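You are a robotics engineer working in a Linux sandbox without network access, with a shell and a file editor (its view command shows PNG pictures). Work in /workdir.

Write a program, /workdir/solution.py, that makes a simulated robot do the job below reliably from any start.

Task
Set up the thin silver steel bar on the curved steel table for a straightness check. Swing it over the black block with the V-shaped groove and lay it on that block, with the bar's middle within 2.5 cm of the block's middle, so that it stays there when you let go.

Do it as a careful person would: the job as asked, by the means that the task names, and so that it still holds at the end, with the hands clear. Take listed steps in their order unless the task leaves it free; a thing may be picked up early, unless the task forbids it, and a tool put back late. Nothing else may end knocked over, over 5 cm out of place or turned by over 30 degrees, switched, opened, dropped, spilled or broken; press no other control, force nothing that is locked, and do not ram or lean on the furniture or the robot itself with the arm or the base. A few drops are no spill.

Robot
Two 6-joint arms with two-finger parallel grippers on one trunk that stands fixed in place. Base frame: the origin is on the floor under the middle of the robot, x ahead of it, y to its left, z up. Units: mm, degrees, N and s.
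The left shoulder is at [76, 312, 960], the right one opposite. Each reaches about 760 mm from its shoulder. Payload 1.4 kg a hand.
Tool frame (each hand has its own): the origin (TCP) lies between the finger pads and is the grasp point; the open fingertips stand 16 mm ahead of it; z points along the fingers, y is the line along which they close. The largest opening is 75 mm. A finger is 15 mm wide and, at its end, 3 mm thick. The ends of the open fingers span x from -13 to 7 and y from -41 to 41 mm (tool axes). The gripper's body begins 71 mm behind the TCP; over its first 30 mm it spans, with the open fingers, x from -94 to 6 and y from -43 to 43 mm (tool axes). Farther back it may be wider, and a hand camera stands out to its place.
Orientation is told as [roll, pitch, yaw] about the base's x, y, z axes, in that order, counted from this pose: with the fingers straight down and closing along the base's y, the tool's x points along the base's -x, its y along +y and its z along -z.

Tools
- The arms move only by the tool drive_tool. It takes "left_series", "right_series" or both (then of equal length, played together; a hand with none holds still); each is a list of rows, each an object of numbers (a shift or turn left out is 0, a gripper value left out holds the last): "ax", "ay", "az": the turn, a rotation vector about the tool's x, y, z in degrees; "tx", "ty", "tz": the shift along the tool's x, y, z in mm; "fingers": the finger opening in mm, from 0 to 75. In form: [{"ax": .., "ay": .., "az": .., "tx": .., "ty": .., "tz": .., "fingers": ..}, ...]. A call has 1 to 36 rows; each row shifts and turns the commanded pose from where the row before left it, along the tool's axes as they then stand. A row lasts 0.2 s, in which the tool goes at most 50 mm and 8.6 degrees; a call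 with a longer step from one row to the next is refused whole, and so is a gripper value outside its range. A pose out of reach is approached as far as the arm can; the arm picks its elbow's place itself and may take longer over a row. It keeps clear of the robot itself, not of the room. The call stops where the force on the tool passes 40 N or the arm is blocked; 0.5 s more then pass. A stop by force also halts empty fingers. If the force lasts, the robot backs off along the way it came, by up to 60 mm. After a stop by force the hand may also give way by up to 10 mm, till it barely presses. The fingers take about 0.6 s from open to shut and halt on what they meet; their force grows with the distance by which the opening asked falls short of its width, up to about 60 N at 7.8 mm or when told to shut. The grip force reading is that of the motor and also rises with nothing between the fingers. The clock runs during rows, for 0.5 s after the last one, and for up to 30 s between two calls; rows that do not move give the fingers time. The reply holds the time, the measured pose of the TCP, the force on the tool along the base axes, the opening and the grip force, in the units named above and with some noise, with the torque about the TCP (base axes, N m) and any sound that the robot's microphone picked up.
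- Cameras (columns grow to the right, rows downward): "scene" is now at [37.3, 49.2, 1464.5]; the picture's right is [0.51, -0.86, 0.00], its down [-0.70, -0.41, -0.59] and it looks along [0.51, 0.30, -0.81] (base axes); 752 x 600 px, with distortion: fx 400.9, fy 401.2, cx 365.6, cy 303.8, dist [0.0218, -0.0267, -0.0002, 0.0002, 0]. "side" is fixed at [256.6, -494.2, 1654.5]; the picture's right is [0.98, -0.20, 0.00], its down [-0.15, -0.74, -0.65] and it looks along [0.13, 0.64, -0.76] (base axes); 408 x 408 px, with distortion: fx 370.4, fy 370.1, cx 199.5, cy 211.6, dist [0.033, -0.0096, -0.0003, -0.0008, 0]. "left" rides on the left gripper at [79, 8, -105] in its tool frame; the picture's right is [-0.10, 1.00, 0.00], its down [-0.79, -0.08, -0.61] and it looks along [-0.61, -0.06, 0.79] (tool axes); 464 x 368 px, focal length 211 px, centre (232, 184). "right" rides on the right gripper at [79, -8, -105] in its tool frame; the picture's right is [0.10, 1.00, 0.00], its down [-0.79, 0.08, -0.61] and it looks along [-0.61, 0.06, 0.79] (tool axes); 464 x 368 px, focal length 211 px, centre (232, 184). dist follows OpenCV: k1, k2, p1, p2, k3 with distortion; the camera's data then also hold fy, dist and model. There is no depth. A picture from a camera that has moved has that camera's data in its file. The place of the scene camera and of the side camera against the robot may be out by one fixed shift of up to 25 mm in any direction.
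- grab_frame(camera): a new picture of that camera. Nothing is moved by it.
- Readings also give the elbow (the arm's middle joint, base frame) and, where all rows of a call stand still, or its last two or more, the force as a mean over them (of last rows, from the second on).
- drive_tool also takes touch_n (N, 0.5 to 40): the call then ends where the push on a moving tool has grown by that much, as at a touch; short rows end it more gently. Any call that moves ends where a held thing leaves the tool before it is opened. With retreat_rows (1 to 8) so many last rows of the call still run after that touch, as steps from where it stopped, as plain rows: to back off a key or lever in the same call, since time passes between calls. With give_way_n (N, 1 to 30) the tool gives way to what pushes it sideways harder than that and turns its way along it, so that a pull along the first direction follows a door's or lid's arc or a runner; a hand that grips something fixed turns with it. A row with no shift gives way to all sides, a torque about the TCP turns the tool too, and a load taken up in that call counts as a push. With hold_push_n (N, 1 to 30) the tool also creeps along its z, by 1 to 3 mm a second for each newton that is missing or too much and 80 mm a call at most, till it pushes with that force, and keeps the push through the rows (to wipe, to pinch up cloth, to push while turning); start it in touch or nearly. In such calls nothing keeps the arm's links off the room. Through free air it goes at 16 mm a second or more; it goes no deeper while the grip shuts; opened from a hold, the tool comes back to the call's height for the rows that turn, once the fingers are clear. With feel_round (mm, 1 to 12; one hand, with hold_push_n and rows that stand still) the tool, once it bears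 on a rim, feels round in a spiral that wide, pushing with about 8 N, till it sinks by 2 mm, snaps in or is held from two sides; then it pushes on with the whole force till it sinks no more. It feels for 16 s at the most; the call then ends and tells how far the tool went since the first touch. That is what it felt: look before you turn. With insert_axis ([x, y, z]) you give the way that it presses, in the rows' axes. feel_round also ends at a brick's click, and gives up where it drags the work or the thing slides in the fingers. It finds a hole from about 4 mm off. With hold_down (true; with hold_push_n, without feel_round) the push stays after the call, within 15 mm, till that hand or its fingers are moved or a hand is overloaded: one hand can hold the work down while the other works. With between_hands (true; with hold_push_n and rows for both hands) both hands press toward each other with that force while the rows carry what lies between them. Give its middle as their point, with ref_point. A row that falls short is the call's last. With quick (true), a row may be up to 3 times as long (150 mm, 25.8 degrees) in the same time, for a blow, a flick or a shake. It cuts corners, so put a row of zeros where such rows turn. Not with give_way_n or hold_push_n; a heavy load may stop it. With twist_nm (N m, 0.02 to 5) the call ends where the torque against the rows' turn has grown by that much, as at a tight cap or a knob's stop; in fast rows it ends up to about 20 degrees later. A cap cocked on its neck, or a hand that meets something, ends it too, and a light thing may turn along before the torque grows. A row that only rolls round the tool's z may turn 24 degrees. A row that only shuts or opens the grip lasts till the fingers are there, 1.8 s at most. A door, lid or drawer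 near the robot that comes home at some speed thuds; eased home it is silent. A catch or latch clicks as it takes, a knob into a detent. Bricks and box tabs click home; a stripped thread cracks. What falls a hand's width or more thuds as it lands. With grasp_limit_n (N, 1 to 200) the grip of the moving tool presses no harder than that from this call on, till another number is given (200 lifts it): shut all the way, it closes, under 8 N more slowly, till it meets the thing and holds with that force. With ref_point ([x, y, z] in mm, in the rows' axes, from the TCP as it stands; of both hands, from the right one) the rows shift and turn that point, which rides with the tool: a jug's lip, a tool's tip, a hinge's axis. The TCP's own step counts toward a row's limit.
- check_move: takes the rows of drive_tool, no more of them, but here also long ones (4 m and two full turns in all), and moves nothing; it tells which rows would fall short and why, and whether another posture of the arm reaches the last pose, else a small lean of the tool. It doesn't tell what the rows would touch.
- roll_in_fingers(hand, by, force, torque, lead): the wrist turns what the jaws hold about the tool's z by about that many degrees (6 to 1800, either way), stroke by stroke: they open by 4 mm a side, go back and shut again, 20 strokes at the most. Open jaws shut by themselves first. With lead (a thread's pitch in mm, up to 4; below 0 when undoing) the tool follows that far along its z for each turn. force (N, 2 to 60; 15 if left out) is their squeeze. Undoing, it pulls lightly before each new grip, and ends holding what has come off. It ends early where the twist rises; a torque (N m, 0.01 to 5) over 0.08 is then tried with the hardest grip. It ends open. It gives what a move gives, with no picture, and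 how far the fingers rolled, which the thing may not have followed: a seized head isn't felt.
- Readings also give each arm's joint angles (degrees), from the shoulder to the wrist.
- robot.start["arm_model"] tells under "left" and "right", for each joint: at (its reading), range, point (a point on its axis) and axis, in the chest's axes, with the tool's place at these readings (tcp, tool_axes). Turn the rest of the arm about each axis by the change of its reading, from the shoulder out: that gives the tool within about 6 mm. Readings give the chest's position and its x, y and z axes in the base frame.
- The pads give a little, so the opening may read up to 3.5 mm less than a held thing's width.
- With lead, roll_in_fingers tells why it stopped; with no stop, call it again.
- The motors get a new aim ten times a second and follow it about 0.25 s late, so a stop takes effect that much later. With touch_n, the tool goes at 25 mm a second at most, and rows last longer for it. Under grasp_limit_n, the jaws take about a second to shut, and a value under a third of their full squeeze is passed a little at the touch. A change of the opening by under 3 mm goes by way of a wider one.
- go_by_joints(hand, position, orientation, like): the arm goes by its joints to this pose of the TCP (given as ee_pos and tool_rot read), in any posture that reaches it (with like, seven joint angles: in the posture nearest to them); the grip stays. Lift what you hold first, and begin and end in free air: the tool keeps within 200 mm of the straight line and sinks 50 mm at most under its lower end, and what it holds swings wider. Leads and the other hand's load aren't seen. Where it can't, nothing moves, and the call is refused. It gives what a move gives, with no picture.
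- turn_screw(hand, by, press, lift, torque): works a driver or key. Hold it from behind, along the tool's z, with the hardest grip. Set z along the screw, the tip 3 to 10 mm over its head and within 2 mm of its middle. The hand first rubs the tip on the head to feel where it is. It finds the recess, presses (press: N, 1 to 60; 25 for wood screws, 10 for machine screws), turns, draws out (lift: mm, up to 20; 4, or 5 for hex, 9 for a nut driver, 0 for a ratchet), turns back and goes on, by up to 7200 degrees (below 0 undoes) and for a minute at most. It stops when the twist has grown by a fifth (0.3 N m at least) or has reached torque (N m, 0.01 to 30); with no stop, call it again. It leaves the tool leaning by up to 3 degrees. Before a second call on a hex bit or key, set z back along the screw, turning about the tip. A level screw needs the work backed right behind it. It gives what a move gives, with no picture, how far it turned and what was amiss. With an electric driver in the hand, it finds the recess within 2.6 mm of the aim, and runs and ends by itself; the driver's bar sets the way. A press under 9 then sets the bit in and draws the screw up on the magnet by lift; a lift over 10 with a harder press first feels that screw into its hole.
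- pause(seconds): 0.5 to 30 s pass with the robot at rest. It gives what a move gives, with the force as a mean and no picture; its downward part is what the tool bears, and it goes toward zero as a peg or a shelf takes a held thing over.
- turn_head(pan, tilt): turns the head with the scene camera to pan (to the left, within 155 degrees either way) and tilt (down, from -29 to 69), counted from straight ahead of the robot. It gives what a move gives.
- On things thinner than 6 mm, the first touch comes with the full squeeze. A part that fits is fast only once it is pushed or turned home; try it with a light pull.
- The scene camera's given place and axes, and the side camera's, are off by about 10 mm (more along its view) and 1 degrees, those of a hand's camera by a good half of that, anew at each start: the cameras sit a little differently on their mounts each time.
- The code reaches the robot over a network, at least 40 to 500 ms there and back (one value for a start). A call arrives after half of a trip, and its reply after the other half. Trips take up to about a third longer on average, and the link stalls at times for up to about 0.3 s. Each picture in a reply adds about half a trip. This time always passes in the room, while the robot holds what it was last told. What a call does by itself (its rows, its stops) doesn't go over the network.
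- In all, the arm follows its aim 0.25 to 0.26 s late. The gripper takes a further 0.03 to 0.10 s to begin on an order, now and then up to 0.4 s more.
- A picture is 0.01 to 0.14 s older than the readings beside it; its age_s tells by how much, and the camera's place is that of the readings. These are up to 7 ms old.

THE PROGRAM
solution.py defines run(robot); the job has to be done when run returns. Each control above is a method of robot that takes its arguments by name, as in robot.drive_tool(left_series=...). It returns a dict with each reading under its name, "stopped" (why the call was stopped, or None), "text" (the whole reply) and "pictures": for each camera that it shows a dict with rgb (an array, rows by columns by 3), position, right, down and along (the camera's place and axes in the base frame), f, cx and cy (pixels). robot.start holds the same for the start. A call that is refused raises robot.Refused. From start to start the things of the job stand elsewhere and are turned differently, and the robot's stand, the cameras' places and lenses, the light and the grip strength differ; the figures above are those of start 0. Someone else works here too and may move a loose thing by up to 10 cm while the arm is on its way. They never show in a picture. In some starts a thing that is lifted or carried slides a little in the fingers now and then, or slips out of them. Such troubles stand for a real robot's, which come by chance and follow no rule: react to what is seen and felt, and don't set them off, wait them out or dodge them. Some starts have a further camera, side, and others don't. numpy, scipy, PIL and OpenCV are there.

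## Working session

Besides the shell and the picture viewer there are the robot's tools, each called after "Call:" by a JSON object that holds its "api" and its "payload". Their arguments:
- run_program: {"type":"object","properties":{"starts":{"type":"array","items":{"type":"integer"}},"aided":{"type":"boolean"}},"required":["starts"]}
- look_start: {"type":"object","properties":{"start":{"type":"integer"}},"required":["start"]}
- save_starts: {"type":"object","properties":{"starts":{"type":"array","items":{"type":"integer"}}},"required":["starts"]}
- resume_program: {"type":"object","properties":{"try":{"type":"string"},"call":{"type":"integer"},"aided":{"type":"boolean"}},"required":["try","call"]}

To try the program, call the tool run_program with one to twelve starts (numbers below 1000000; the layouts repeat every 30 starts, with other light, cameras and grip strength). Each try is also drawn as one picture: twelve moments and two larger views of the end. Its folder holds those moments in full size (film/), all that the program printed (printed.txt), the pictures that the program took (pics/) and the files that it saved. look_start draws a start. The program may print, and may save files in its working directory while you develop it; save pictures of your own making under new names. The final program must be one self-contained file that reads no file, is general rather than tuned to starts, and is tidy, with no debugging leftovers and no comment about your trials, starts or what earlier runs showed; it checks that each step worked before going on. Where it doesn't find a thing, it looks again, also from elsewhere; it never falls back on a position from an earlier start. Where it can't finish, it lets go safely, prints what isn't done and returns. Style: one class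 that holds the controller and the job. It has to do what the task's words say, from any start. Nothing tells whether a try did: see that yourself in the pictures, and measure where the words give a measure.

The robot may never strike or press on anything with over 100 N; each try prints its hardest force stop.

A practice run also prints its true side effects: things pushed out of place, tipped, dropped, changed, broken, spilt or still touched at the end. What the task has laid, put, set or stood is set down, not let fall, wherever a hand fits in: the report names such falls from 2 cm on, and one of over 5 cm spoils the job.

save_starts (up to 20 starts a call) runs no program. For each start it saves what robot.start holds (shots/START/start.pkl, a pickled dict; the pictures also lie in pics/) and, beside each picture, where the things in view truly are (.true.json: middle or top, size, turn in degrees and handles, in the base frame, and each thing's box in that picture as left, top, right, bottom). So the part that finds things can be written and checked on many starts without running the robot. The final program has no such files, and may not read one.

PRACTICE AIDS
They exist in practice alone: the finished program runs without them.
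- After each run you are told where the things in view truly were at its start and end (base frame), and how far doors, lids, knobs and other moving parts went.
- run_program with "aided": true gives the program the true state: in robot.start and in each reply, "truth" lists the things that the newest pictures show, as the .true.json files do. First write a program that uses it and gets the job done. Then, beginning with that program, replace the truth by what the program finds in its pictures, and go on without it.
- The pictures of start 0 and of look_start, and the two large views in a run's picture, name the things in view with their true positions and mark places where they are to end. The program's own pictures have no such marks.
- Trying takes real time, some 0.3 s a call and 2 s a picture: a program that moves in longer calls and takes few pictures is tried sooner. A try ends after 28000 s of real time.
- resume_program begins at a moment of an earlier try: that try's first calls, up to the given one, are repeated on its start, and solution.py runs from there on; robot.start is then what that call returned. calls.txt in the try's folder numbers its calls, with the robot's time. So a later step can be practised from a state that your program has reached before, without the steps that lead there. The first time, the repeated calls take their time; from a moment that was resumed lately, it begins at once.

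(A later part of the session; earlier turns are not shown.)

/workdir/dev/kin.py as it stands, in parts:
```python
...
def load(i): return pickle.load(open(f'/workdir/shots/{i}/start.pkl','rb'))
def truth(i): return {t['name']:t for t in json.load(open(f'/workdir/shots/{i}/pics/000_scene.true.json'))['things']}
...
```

View /workdir/dev/v0.png

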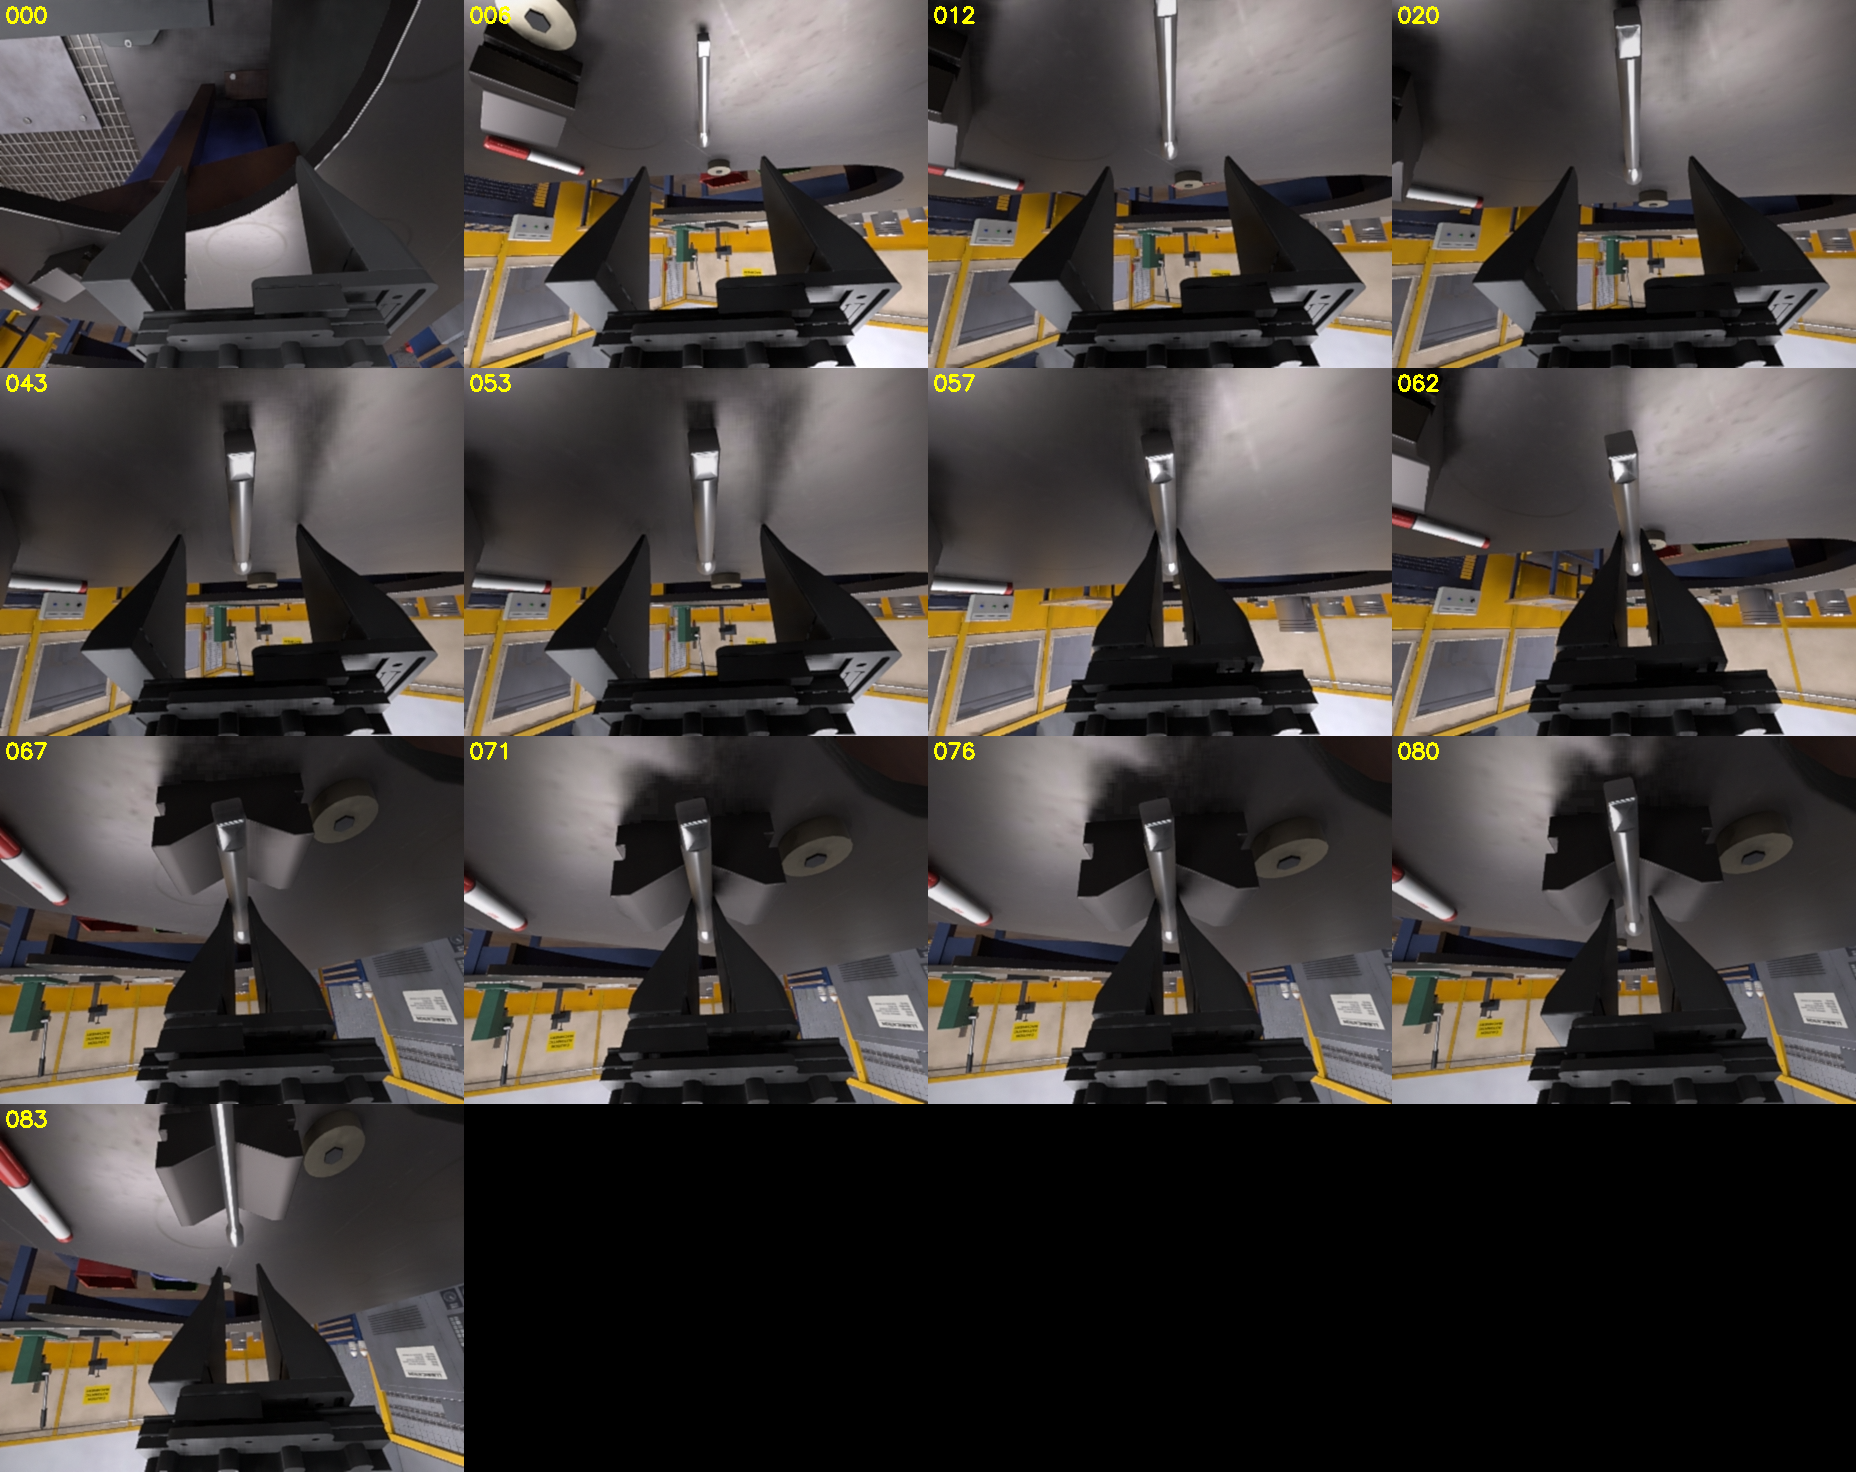

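View /workdir/dev/v.png

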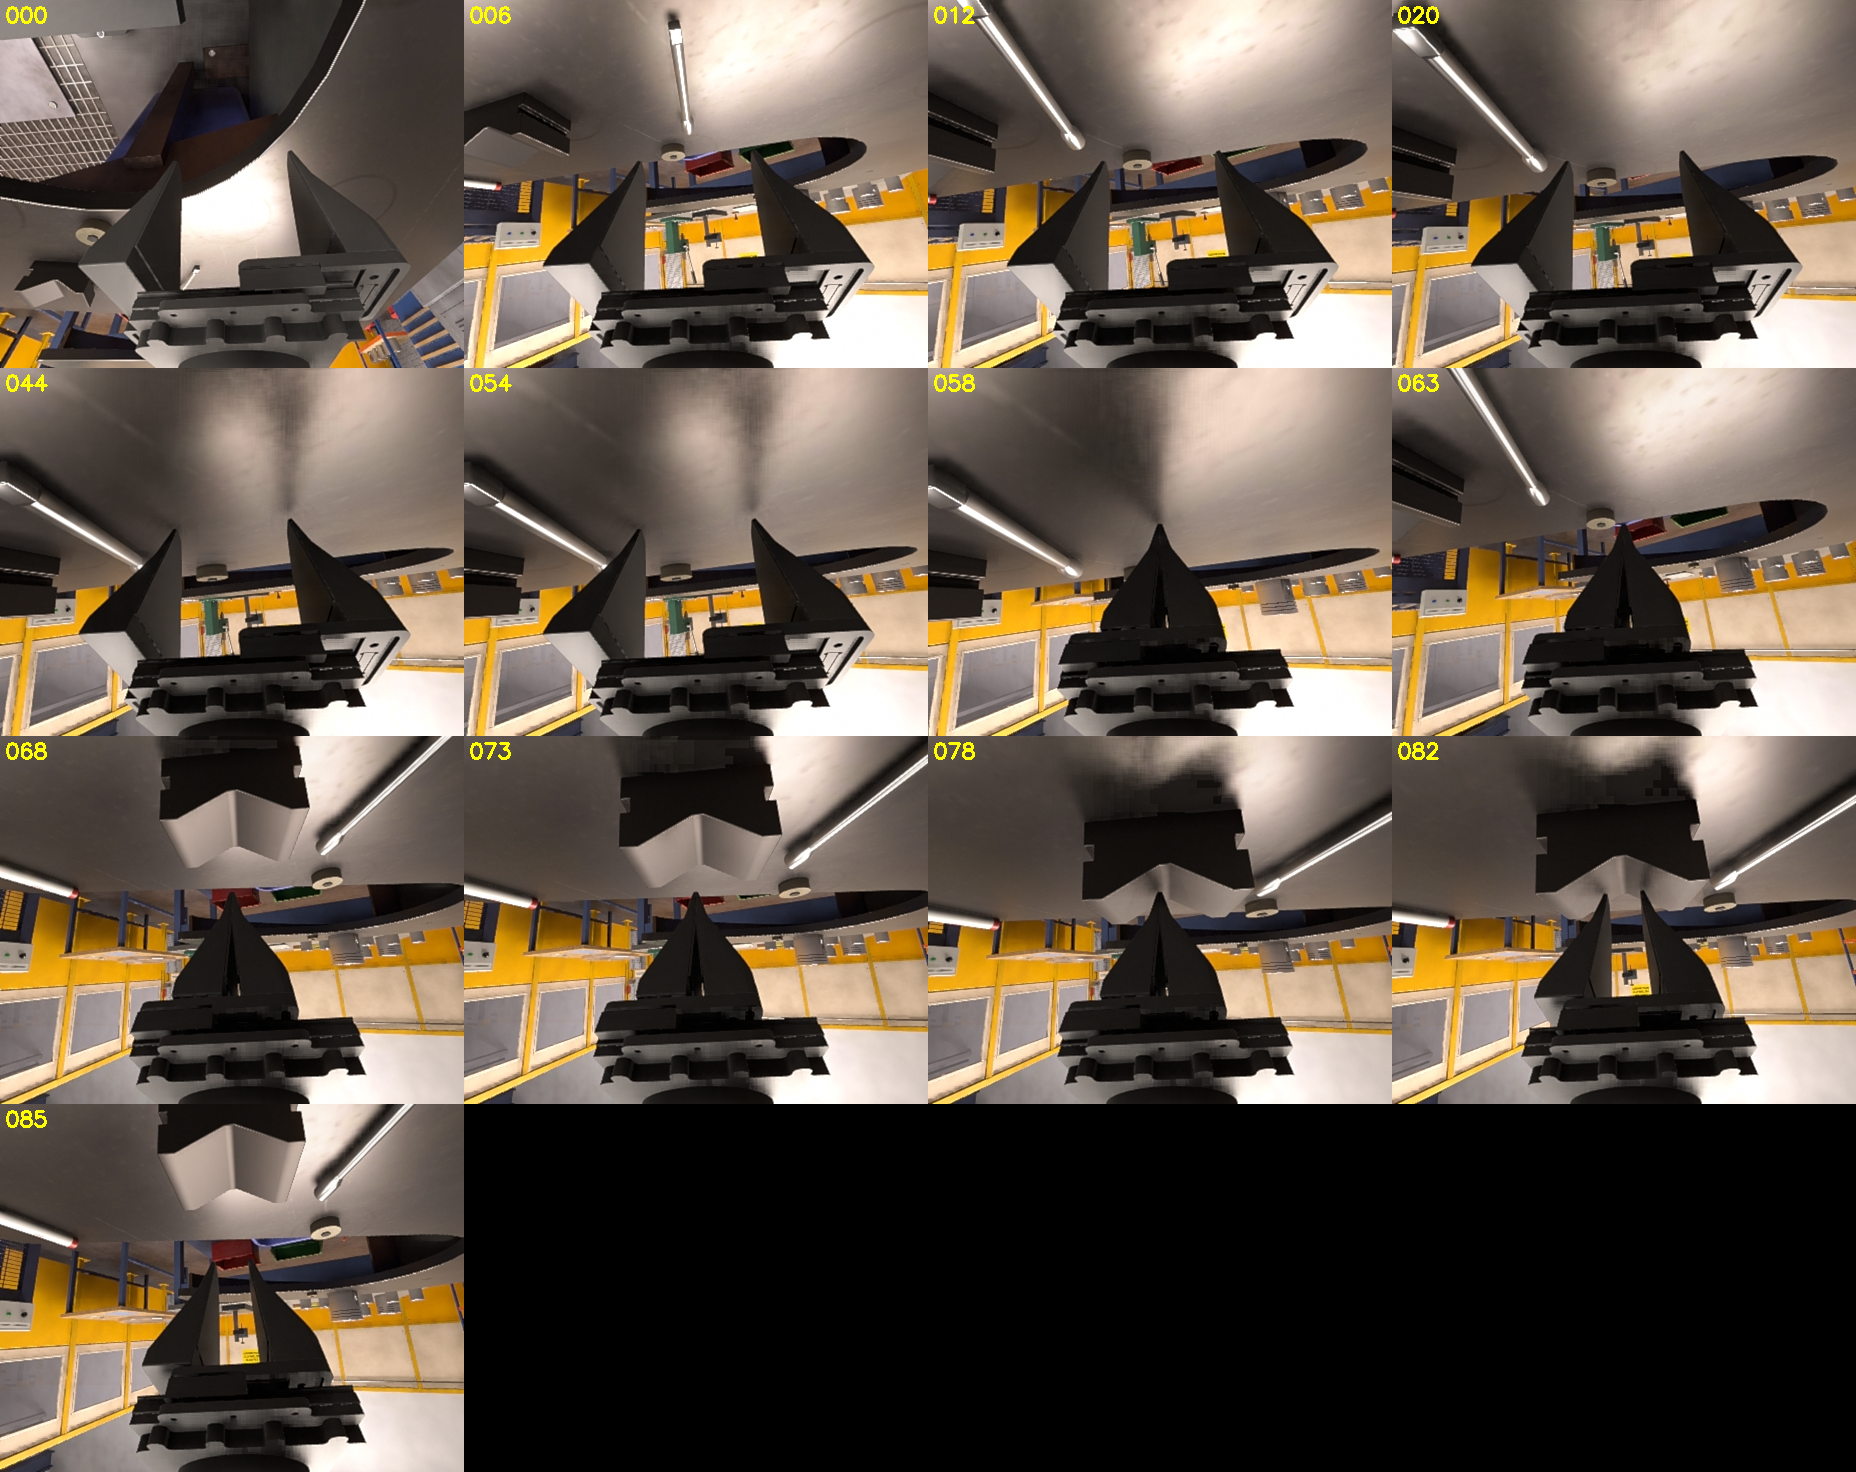

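```bash
cd /workdir; cat > dev/aided.py <<'E'
import numpy as np, cv2, pickle
from scipy.spatial.transform import Rotation

UP = np.array([0.0, 0.0, 1.0])
TOOL_DOWN = np.diag([-1.0, 1.0, -1.0])
PINCH = np.array([0.0, 0.0, 8.0])
CAMERA = np.array([79.0, 8.0, -105.0])

def turn(axis, degrees):
    return cv2.Rodrigues(np.asarray(axis, float) * np.radians(degrees))[0]
def turn_vector(matrix):
    return np.degrees(Rotation.from_matrix(matrix).as_rotvec())
def unit(v): return v/np.linalg.norm(v)
def level_frame(heading):
    h = unit(heading * [1, 1, 0]); return np.column_stack([h, np.cross(UP, h), UP])

class Job:
    def __init__(self, robot):
        self.robot = robot; self.reading = robot.start
        m = robot.start['arm_model']['left']; k = self.joints = [i for i, r in enumerate(m['range']) if r[1] > r[0]]
        chest = np.array(robot.start['chest position'])
        self.q_home = np.array(m['at'])[k]
        rng = np.array(m['range'])[k]
        self.low, self.high = rng[:, 0] + [8, 8, 32, 6, 10, 8], rng[:, 1] - [8, 8, 15, 6, 10, 8]
        self.pivots = np.array(m['point'])[k] + chest; self.axes = np.array(m['axis'])[k]
        self.home = np.array(m['tcp']) + chest, np.array(m['tool_axes']).T
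    def forward(self, q):
        R, t, P, A = np.eye(3), np.zeros(3), [], []
        for p, a, d in zip(self.pivots, self.axes, q - self.q_home):
            P.append(R @ p + t); A.append(R @ a)
            r = turn(a, d); t = t + R @ (p - r @ p); R = R @ r
        return R @ (self.home[0] + self.home[1] @ PINCH) + t, R @ self.home[1], np.array(P), np.array(A)
    def solve(self, point, tool, slack=(.3, .3, .3, 5, 5, 2), q=None):
        frame = level_frame(-tool[:, 0] + tool[:, 2] * 0.01)
        if q is None:
            rel = point - self.pivots[0]; bearing = np.degrees(np.arctan2(rel[1], rel[0]))
            yaw = np.degrees(np.arctan2(frame[1, 0], frame[0, 0]))
            q = np.array([-bearing, 30, 70, 60, 90, (yaw - bearing + 180) % 360 - 180])
        q = np.clip(q, self.low, self.high); w = 1 / np.array(slack)
        for _ in range(40):
            p, R, P, A = self.forward(q)
            miss = np.r_[(point - p) @ frame, turn_vector(tool @ R.T) @ frame]
            J = np.hstack([np.radians(np.cross(A, p - P)) @ frame, A @ frame]).T * w[:, None]
            free = np.ones(6, bool)
            for _ in range(4):
                step = np.zeros(6); Jf = J[:, free]
                step[free] = np.linalg.solve(Jf.T @ Jf + 0.002 * np.eye(free.sum()), Jf.T @ (miss * w))
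                stuck = ((q <= self.low) & (step < 0)) | ((q >= self.high) & (step > 0))
                if not stuck.any(): break
                free &= ~stuck
            size = np.abs(step).max()
            if size < 0.05: break
            q = np.clip(q + step * min(1, 12 / size), self.low, self.high)
        return q, float(np.sum((miss * w) ** 2)), miss
    def pose(self):
        R = Rotation.from_euler('xyz', self.reading['left_tool_rot'], degrees=True).as_matrix() @ TOOL_DOWN
        return np.array(self.reading['left_ee_pos']) + R @ PINCH, R
    def drive(self, rows, **kw):
        self.reading = self.robot.drive_tool(left_series=rows, **kw)
        if self.reading['stopped']: print('STOP', self.reading['stopped'])
        if 'out of reach' in self.reading['text']: print([l for l in self.reading['text'].split('\n') if 'out of reach' in l])
    def move(self, point, tool, slack=(.3, .3, .3, 5, 5, 2), pace=25, fingers=None):
        q0 = np.array(self.reading['left_joint angles'])[self.joints]
        q1, cost, miss = self.solve(point, tool, slack)
        p0, R0 = self.pose(); p1, R1 = self.forward(q1)[:2]
        n = int(np.ceil(max(np.linalg.norm(p1 - p0) / pace, np.abs(q1 - q0).max() / 5, 2)))
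        rows, p, R = [], p0, R0
        for k in range(1, n + 1):
            q = q0 + (q1 - q0) * k / n
            q = self.solve(p0 + (p1 - p0) * k / n, self.forward(q)[1], q=q)[0]
            pn, Rn = self.forward(q)[:2]
            t = R.T @ ((pn - Rn @ PINCH) - (p - R @ PINCH)); a = turn_vector(R.T @ Rn)
            parts = int(np.ceil(max(np.linalg.norm(t) / 45, np.linalg.norm(a) / 8, 1e-6)))
            for j in range(parts):
                tj = turn(unit(a + 1e-9), np.linalg.norm(a) * j / parts).T @ t / parts
                rows.append(dict(zip(('tx', 'ty', 'tz', 'ax', 'ay', 'az'), map(float, np.r_[tj, a / parts]))))
            p, R = pn, Rn
        if fingers is not None: rows[0]['fingers'] = fingers
        rows.append({})
        for k in range(0, len(rows), 36): self.drive(rows[k:k + 36])
        pp, RR = self.pose()
        print('move', np.round(point), 'miss', np.round(miss, 1), 'q', np.round(q1), 'err', np.round(pp - p1, 1), np.round(turn_vector(RR @ R1.T), 1))
    def press(self):
        for k in range(4):
            p, R = self.pose()
            self.drive([{}] * 8, hold_push_n=2, insert_axis=list(-R[2]))
            print('press', np.round(self.pose()[0], 1), self.reading['left_wrist_force'])
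            if p[2] - self.pose()[0][2] < 3: break
    def tool(self, heading, lean): return level_frame(heading) @ turn([0, 1, 0], -lean) @ TOOL_DOWN
    def plan(self, bar, block):
        best = None
        for sign in (1, -1):
            h = bar[1] * sign
            for lean in (10, 18, 25, 30, 34, 38, 41):
                for s in (6, -4, -14, -24):
                    q, c1, m1 = self.solve(bar[0] + s * h, self.tool(h, lean), (.5, .5, .5, 5, 1, 1))
                    if c1 > 50: continue
                    c = c1 + (max(lean - 25, 0) / 9) ** 2 + (min(lean - 25, 0) / 15) ** 2 + ((s - 6 * sign) / 14) ** 2
                    for g in (block[1], -block[1]):
                        q2, c2, m2 = self.solve(block[0] + s * g + 8 * UP, self.tool(g, lean), (4, .5, .5, 12, 3, 2))
                        if best is None or c + c2 < best[0]: best = (c + c2, h, lean, s, g, np.round(m1, 1), np.round(m2, 1), np.round(q), np.round(q2))
        print('plan', best)
        return best[1:5]
    def snap(self, tag, cam='left'):
        r = self.robot.grab_frame(camera=cam)
        self.log.append(dict(tag=tag, cam=cam, pic=r['pictures'][cam], truth=r.get('truth'), reading={k: v for k, v in self.reading.items() if k not in ('pictures', 'text')}))
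        for t in r['truth']: self.T[t['name']] = t
        b, v = self.T['extension bar'], self.T['vee block']
        a, c = np.radians(b['yaw'] + 180), np.radians(v['yaw'] + 90)
        self.bar = np.array(b['centre']) - 2 * UP, np.array([np.cos(a), np.sin(a), 0])
        self.block = np.array(v['centre']) + 10 * UP, np.array([np.cos(c), np.sin(c), 0])
        p, R = self.pose()
        print('   ', tag, cam, 'bar', b['centre'], b['yaw'], b['tilt'], 'in tool', np.round((np.array(b['centre']) - p) @ R, 1), 'block', v['centre'], v['yaw'], 'gap', self.reading['left_finger_gap'], self.reading.get('sound'))
    def run(self):
        self.log, self.T = [], {}
        self.snap('start', 'scene')
        for attempt in range(4):
            h, lean, s, g = self.plan(self.bar, self.block); bar = self.bar; tool = self.tool(h, lean)
            self.move(bar[0] - 70 * h + 95 * UP, self.tool(h, min(lean, 20))); self.snap('look'); self.snap('look', 'scene')
            if np.linalg.norm(self.bar[0] - bar[0]) > 4: continue
            self.move(bar[0] - 25 * h + 45 * UP, tool); self.snap('near')
            if np.linalg.norm(self.bar[0] - bar[0]) > 4: continue
            self.move(bar[0] + s * h + 20 * UP, tool, (.5, .5, .5, 5, 1, 1), fingers=40); self.snap('hover')
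            if np.linalg.norm(self.bar[0] - bar[0]) > 4: continue
            self.press(); self.snap('touch')
            self.drive([{'fingers': 0}]); self.snap('shut')
            self.move(self.pose()[0] + 75 * UP, tool, pace=15); self.snap('lifted'); self.snap('lifted', 'scene')
            if self.reading['left_finger_gap'] < 5:
                self.drive([{'fingers': 75}]); continue
            for k in range(3):
                block = self.block; g = block[1] * np.sign(block[1] @ g); tool = self.tool(g, lean)
                self.move(block[0] + (s - 30) * g + 55 * UP, tool, (4, .5, .5, 12, 3, 2)); self.snap('over'); self.snap('over', 'scene')
                if np.linalg.norm(self.block[0] - block[0]) > 4: continue
                self.move(block[0] + s * g + 25 * UP, tool, (4, .5, .5, 12, 3, 2)); self.snap('low')
                if np.linalg.norm(self.block[0] - block[0]) < 4: break
            if self.reading['left_finger_gap'] < 5:
                self.drive([{'fingers': 75}]); self.move(self.pose()[0] + 50 * UP, tool); self.snap('lost', 'scene'); continue
            self.press(); self.snap('seated')
            self.drive([{'fingers': 24}]); self.snap('open')
            self.move(self.pose()[0] + 55 * UP - 10 * g, self.pose()[1], pace=15); self.snap('above')
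            self.move(self.pose()[0] + 30 * UP - 60 * g, self.tool(g, 20), fingers=75); self.snap('back')
            break
        self.move(self.home[0] + 20 * UP, self.home[1]); self.snap('end', 'scene')
        if 'side' in self.robot.start['pictures']: self.snap('end', 'side')
        pickle.dump(self.log, open('log.pkl', 'wb'))
def run(robot): Job(robot).run()
E
cp dev/aided.py solution.py; cat > dev/plantest.py <<'E'
import sys,time; sys.path.insert(0,'/workdir/dev')
from kin import load,truth
from aided import *
class F: pass
for i in range(20):
    f=F(); f.start=load(i); j=Job(f); T=truth(i); b,v=T['extension bar'],T['vee block']
    a, c = np.radians(b['yaw'] + 180), np.radians(v['yaw'] + 90)
    t=time.time(); print(i,end=' ')
    j.plan((np.array(b['centre']) - 2 * UP, np.array([np.cos(a), np.sin(a), 0])),(np.array(v['centre']) + 10 * UP, np.array([np.cos(c), np.sin(c), 0])))
print(time.time()-t)
E
python3 dev/plantest.py | sed 's/array//g; s/  */ /g'
```

```text
0 plan (5.993568873407136e-05, ([ 0.8660254, -0.5 , 0. ]), 25, 6, ([0.95105652, 0.30901699, 0. ]), ([ 0., 0., 0., -0., 0., -0.]), ([-0. , -0. , -0. , -0.1, -0. , -0. ]), ([ -4., 45., 47., 67., 76., -32.]), ([ 16., 18., 81., 60., 104., 31.]))
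1 plan (2.962161927149496, ([ 0.8660254, -0.5 , 0. ]), 38, -4, ([ 0.98162718, -0.190809 , 0. ]), ([0., 0., 0., 0., 0., 0.]), ([ 0.5, -0. , 0. , 3.4, 1.5, 0. ]), ([ 15., 11., 103., 29., 81., -12.]), ([19., 51., 34., 55., 93., 9.]))
2 plan (1.5134923610896438, ([ 0.8660254, -0.5 , 0. ]), 34, 6, ([ 0.97029573, 0.2419219 , -0. ]), ([ 0., 0., 0., -0., 0., -0.]), ([ 0.3, -0. , 0. , 7.8, 0.9, 0. ]), ([ -2., 38., 62., 50., 73., -28.]), ([ 18., 50., 34., 62., 102., 31.]))
3 plan (0.863668551008442, ([ 0.8660254, -0.5 , 0. ]), 30, -4, ([ 0.190809 , -0.98162718, 0. ]), ([ 0. , 0. , -0. , -1. , 0.1, -0. ]), ([ 0. , 0. , 0. , -0.1, 0. , -0. ]), ([ -4., 53., 34., 67., 74., -31.]), ([ 18., 30., 64., 70., 64., -57.]))
4 plan (0.7558310613220262, ([ 0.8660254, -0.5 , 0. ]), 30, 6, ([ 0.89879405, 0.43837115, -0. ]), ([ 0., 0., -0., 0., -0., 0.]), ([ 0.1, -0. , 0. , 7.8, 0.4, 0.1]), ([ 12., 30., 73., 48., 81., -15.]), ([ 29., 49., 34., 73., 110., 52.]))
5 plan (2.7343010689639375, ([ 0.8660254, -0.5 , 0. ]), 38, -4, ([ 0.96592583, -0.25881905, 0. ]), ([ 0., 0., 0., -0., 0., 0.]), ([ 0.4, -0. , 0. , 1.3, 1. , 0. ]), ([ -2., 39., 61., 46., 71., -26.]), ([20., 51., 34., 56., 92., 5.]))
6 plan (0.09909426316691422, ([ 0.8660254, -0.5 , 0. ]), 25, 6, ([ 0.99756405, -0.06975647, 0. ]), ([ 0., 0., 0., -0., 0., -0.]), ([ 0.2, -0. , 0. , 3. , 0.5, 0. ]), ([ 8., 47., 43., 66., 81., -20.]), ([24., 48., 34., 73., 96., 19.]))
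7 plan (2.4899188979497384, ([ 0.8660254, -0.5 , 0. ]), 25, 6, ([-0.10452846, -0.9945219 , 0. ]), ([ 0., 0., -0., 0., 0., 0.]), ([ 0. , 0. , 0. , -18.9, 0.2, -0.1]), ([ 14., 11., 98., 47., 83., -15.]), ([ 13., 49., 34., 75., 67., -82.]))
8 plan (0.5583677114119371, ([ 0.8660254, -0.5 , 0. ]), 25, 6, ([ 0.05233596, -0.99862953, 0. ]), ([ 0., 0., -0., 0., -0., -0.]), ([-0. , 0.1, 0. , -8.5, 0. , -0.1]), ([-19., 13., 94., 55., 71., -47.]), ([ 0., 39., 49., 82., 66., -86.]))
9 plan (4.0458713120405925e-05, ([ 0.8660254, -0.5 , 0. ]), 25, 6, ([ 0.35836795, 0.93358043, -0. ]), ([ 0., 0., -0., -0., 0., -0.]), ([-0. , -0. , 0. , 0.1, 0. , 0. ]), ([ -6., 39., 58., 63., 76., -34.]), ([ 17., 21., 76., 81., 115., 85.]))
10 plan (6.291611210166685e-05, ([ 0.8660254, -0.5 , 0. ]), 25, 6, ([-0.0348995 , -0.99939083, -0. ]), ([ 0., 0., -0., 0., -0., 0.]), ([-0. , 0. , 0. , -0.1, 0. , -0. ]), ([-12., 10., 99., 52., 74., -39.]), ([ 7., 18., 79., 80., 65., -84.]))
11 plan (5.928008926320467e-05, ([ 0.8660254, -0.5 , 0. ]), 25, 6, ([ 0.95105652, -0.30901699, -0. ]), ([ 0., 0., 0., -0., 0., -0.]), ([-0., -0., -0., -0., -0., 0.]), ([ -9., 48., 41., 71., 75., -36.]), ([16., 24., 73., 58., 89., -2.]))
12 plan (0.0009307395391759914, ([ 0.8660254, -0.5 , 0. ]), 25, 6, ([ 0.95105652, -0.30901699, -0. ]), ([ 0., 0., -0., -0., 0., -0.]), ([ 0., 0., -0., 0., 0., 0.]), ([ -3., 40., 56., 63., 77., -31.]), ([14., 19., 80., 56., 88., -3.]))
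13 plan (0.004136731786012223, ([ 0.8660254, -0.5 , 0. ]), 25, 6, ([0.68199836, 0.7313537 , 0. ]), ([ 0., 0., 0., -0., 0., -0.]), ([ 0. , -0. , 0. , 0.8, 0. , 0. ]), ([ -8., 49., 39., 71., 75., -35.]), ([ 19., 40., 46., 82., 112., 64.]))
14 plan (0.30867331050905045, ([ 0.8660254, -0.5 , 0. ]), 30, 6, ([ 0.99939083, -0.0348995 , -0. ]), ([ 0., 0., 0., -0., 0., -0.]), ([ 0., -0., 0., 0., 0., 0.]), ([-13., 41., 55., 61., 70., -39.]), ([18., 49., 34., 68., 98., 14.]))
15 plan (0.1212502284233675, ([ 0.8660254, -0.5 , 0. ]), 25, 6, ([ 0.66913061, -0.74314483, -0. ]), ([ 0., 0., -0., -0., 0., -0.]), ([ 0.2, 0. , 0. , -3.7, 0.5, -0. ]), ([ 4., 34., 65., 58., 79., -24.]), ([ 22., 48., 34., 73., 82., -25.]))
16 plan (0.261260769461364, ([ 0.8660254, -0.5 , 0. ]), 25, 6, ([-0.0348995 , -0.99939083, 0. ]), ([ 0., 0., 0., -0., 0., -0.]), ([ 0. , 0.1, 0. , -5.9, 0.1, -0. ]), ([-24., 45., 46., 73., 70., -51.]), ([ 13., 40., 48., 82., 67., -78.]))
17 plan (0.030516955807053794, ([ 0.8660254, -0.5 , 0. ]), 25, 6, ([0.80901699, 0.58778525, 0. ]), ([ 0., 0., -0., -0., 0., -0.]), ([-0. , 0.1, -0. , 0.7, 0. , 0. ]), ([-15., 36., 62., 64., 73., -42.]), ([ 31., 40., 47., 82., 113., 65.]))
18 plan (4.676367917301581e-05, ([ 0.8660254, -0.5 , 0. ]), 25, 6, ([ 0.99862953, 0.05233596, -0. ]), ([ 0., 0., -0., 0., 0., 0.]), ([ 0. , -0. , -0. , 0.1, 0. , 0. ]), ([ 0., 10., 98., 49., 78., -27.]), ([ 25., 37., 53., 68., 101., 26.]))
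19 plan (8.196687254448956e-05, ([ 0.8660254, -0.5 , 0. ]), 25, 6, ([ 0.99026807, -0.1391731 , -0. ]), ([ 0., 0., -0., 0., -0., 0.]), ([ 0., 0., -0., 0., -0., -0.]), ([-13., 24., 80., 57., 73., -40.]), ([10., 23., 74., 58., 91., 1.]))
0.5156009197235107
```

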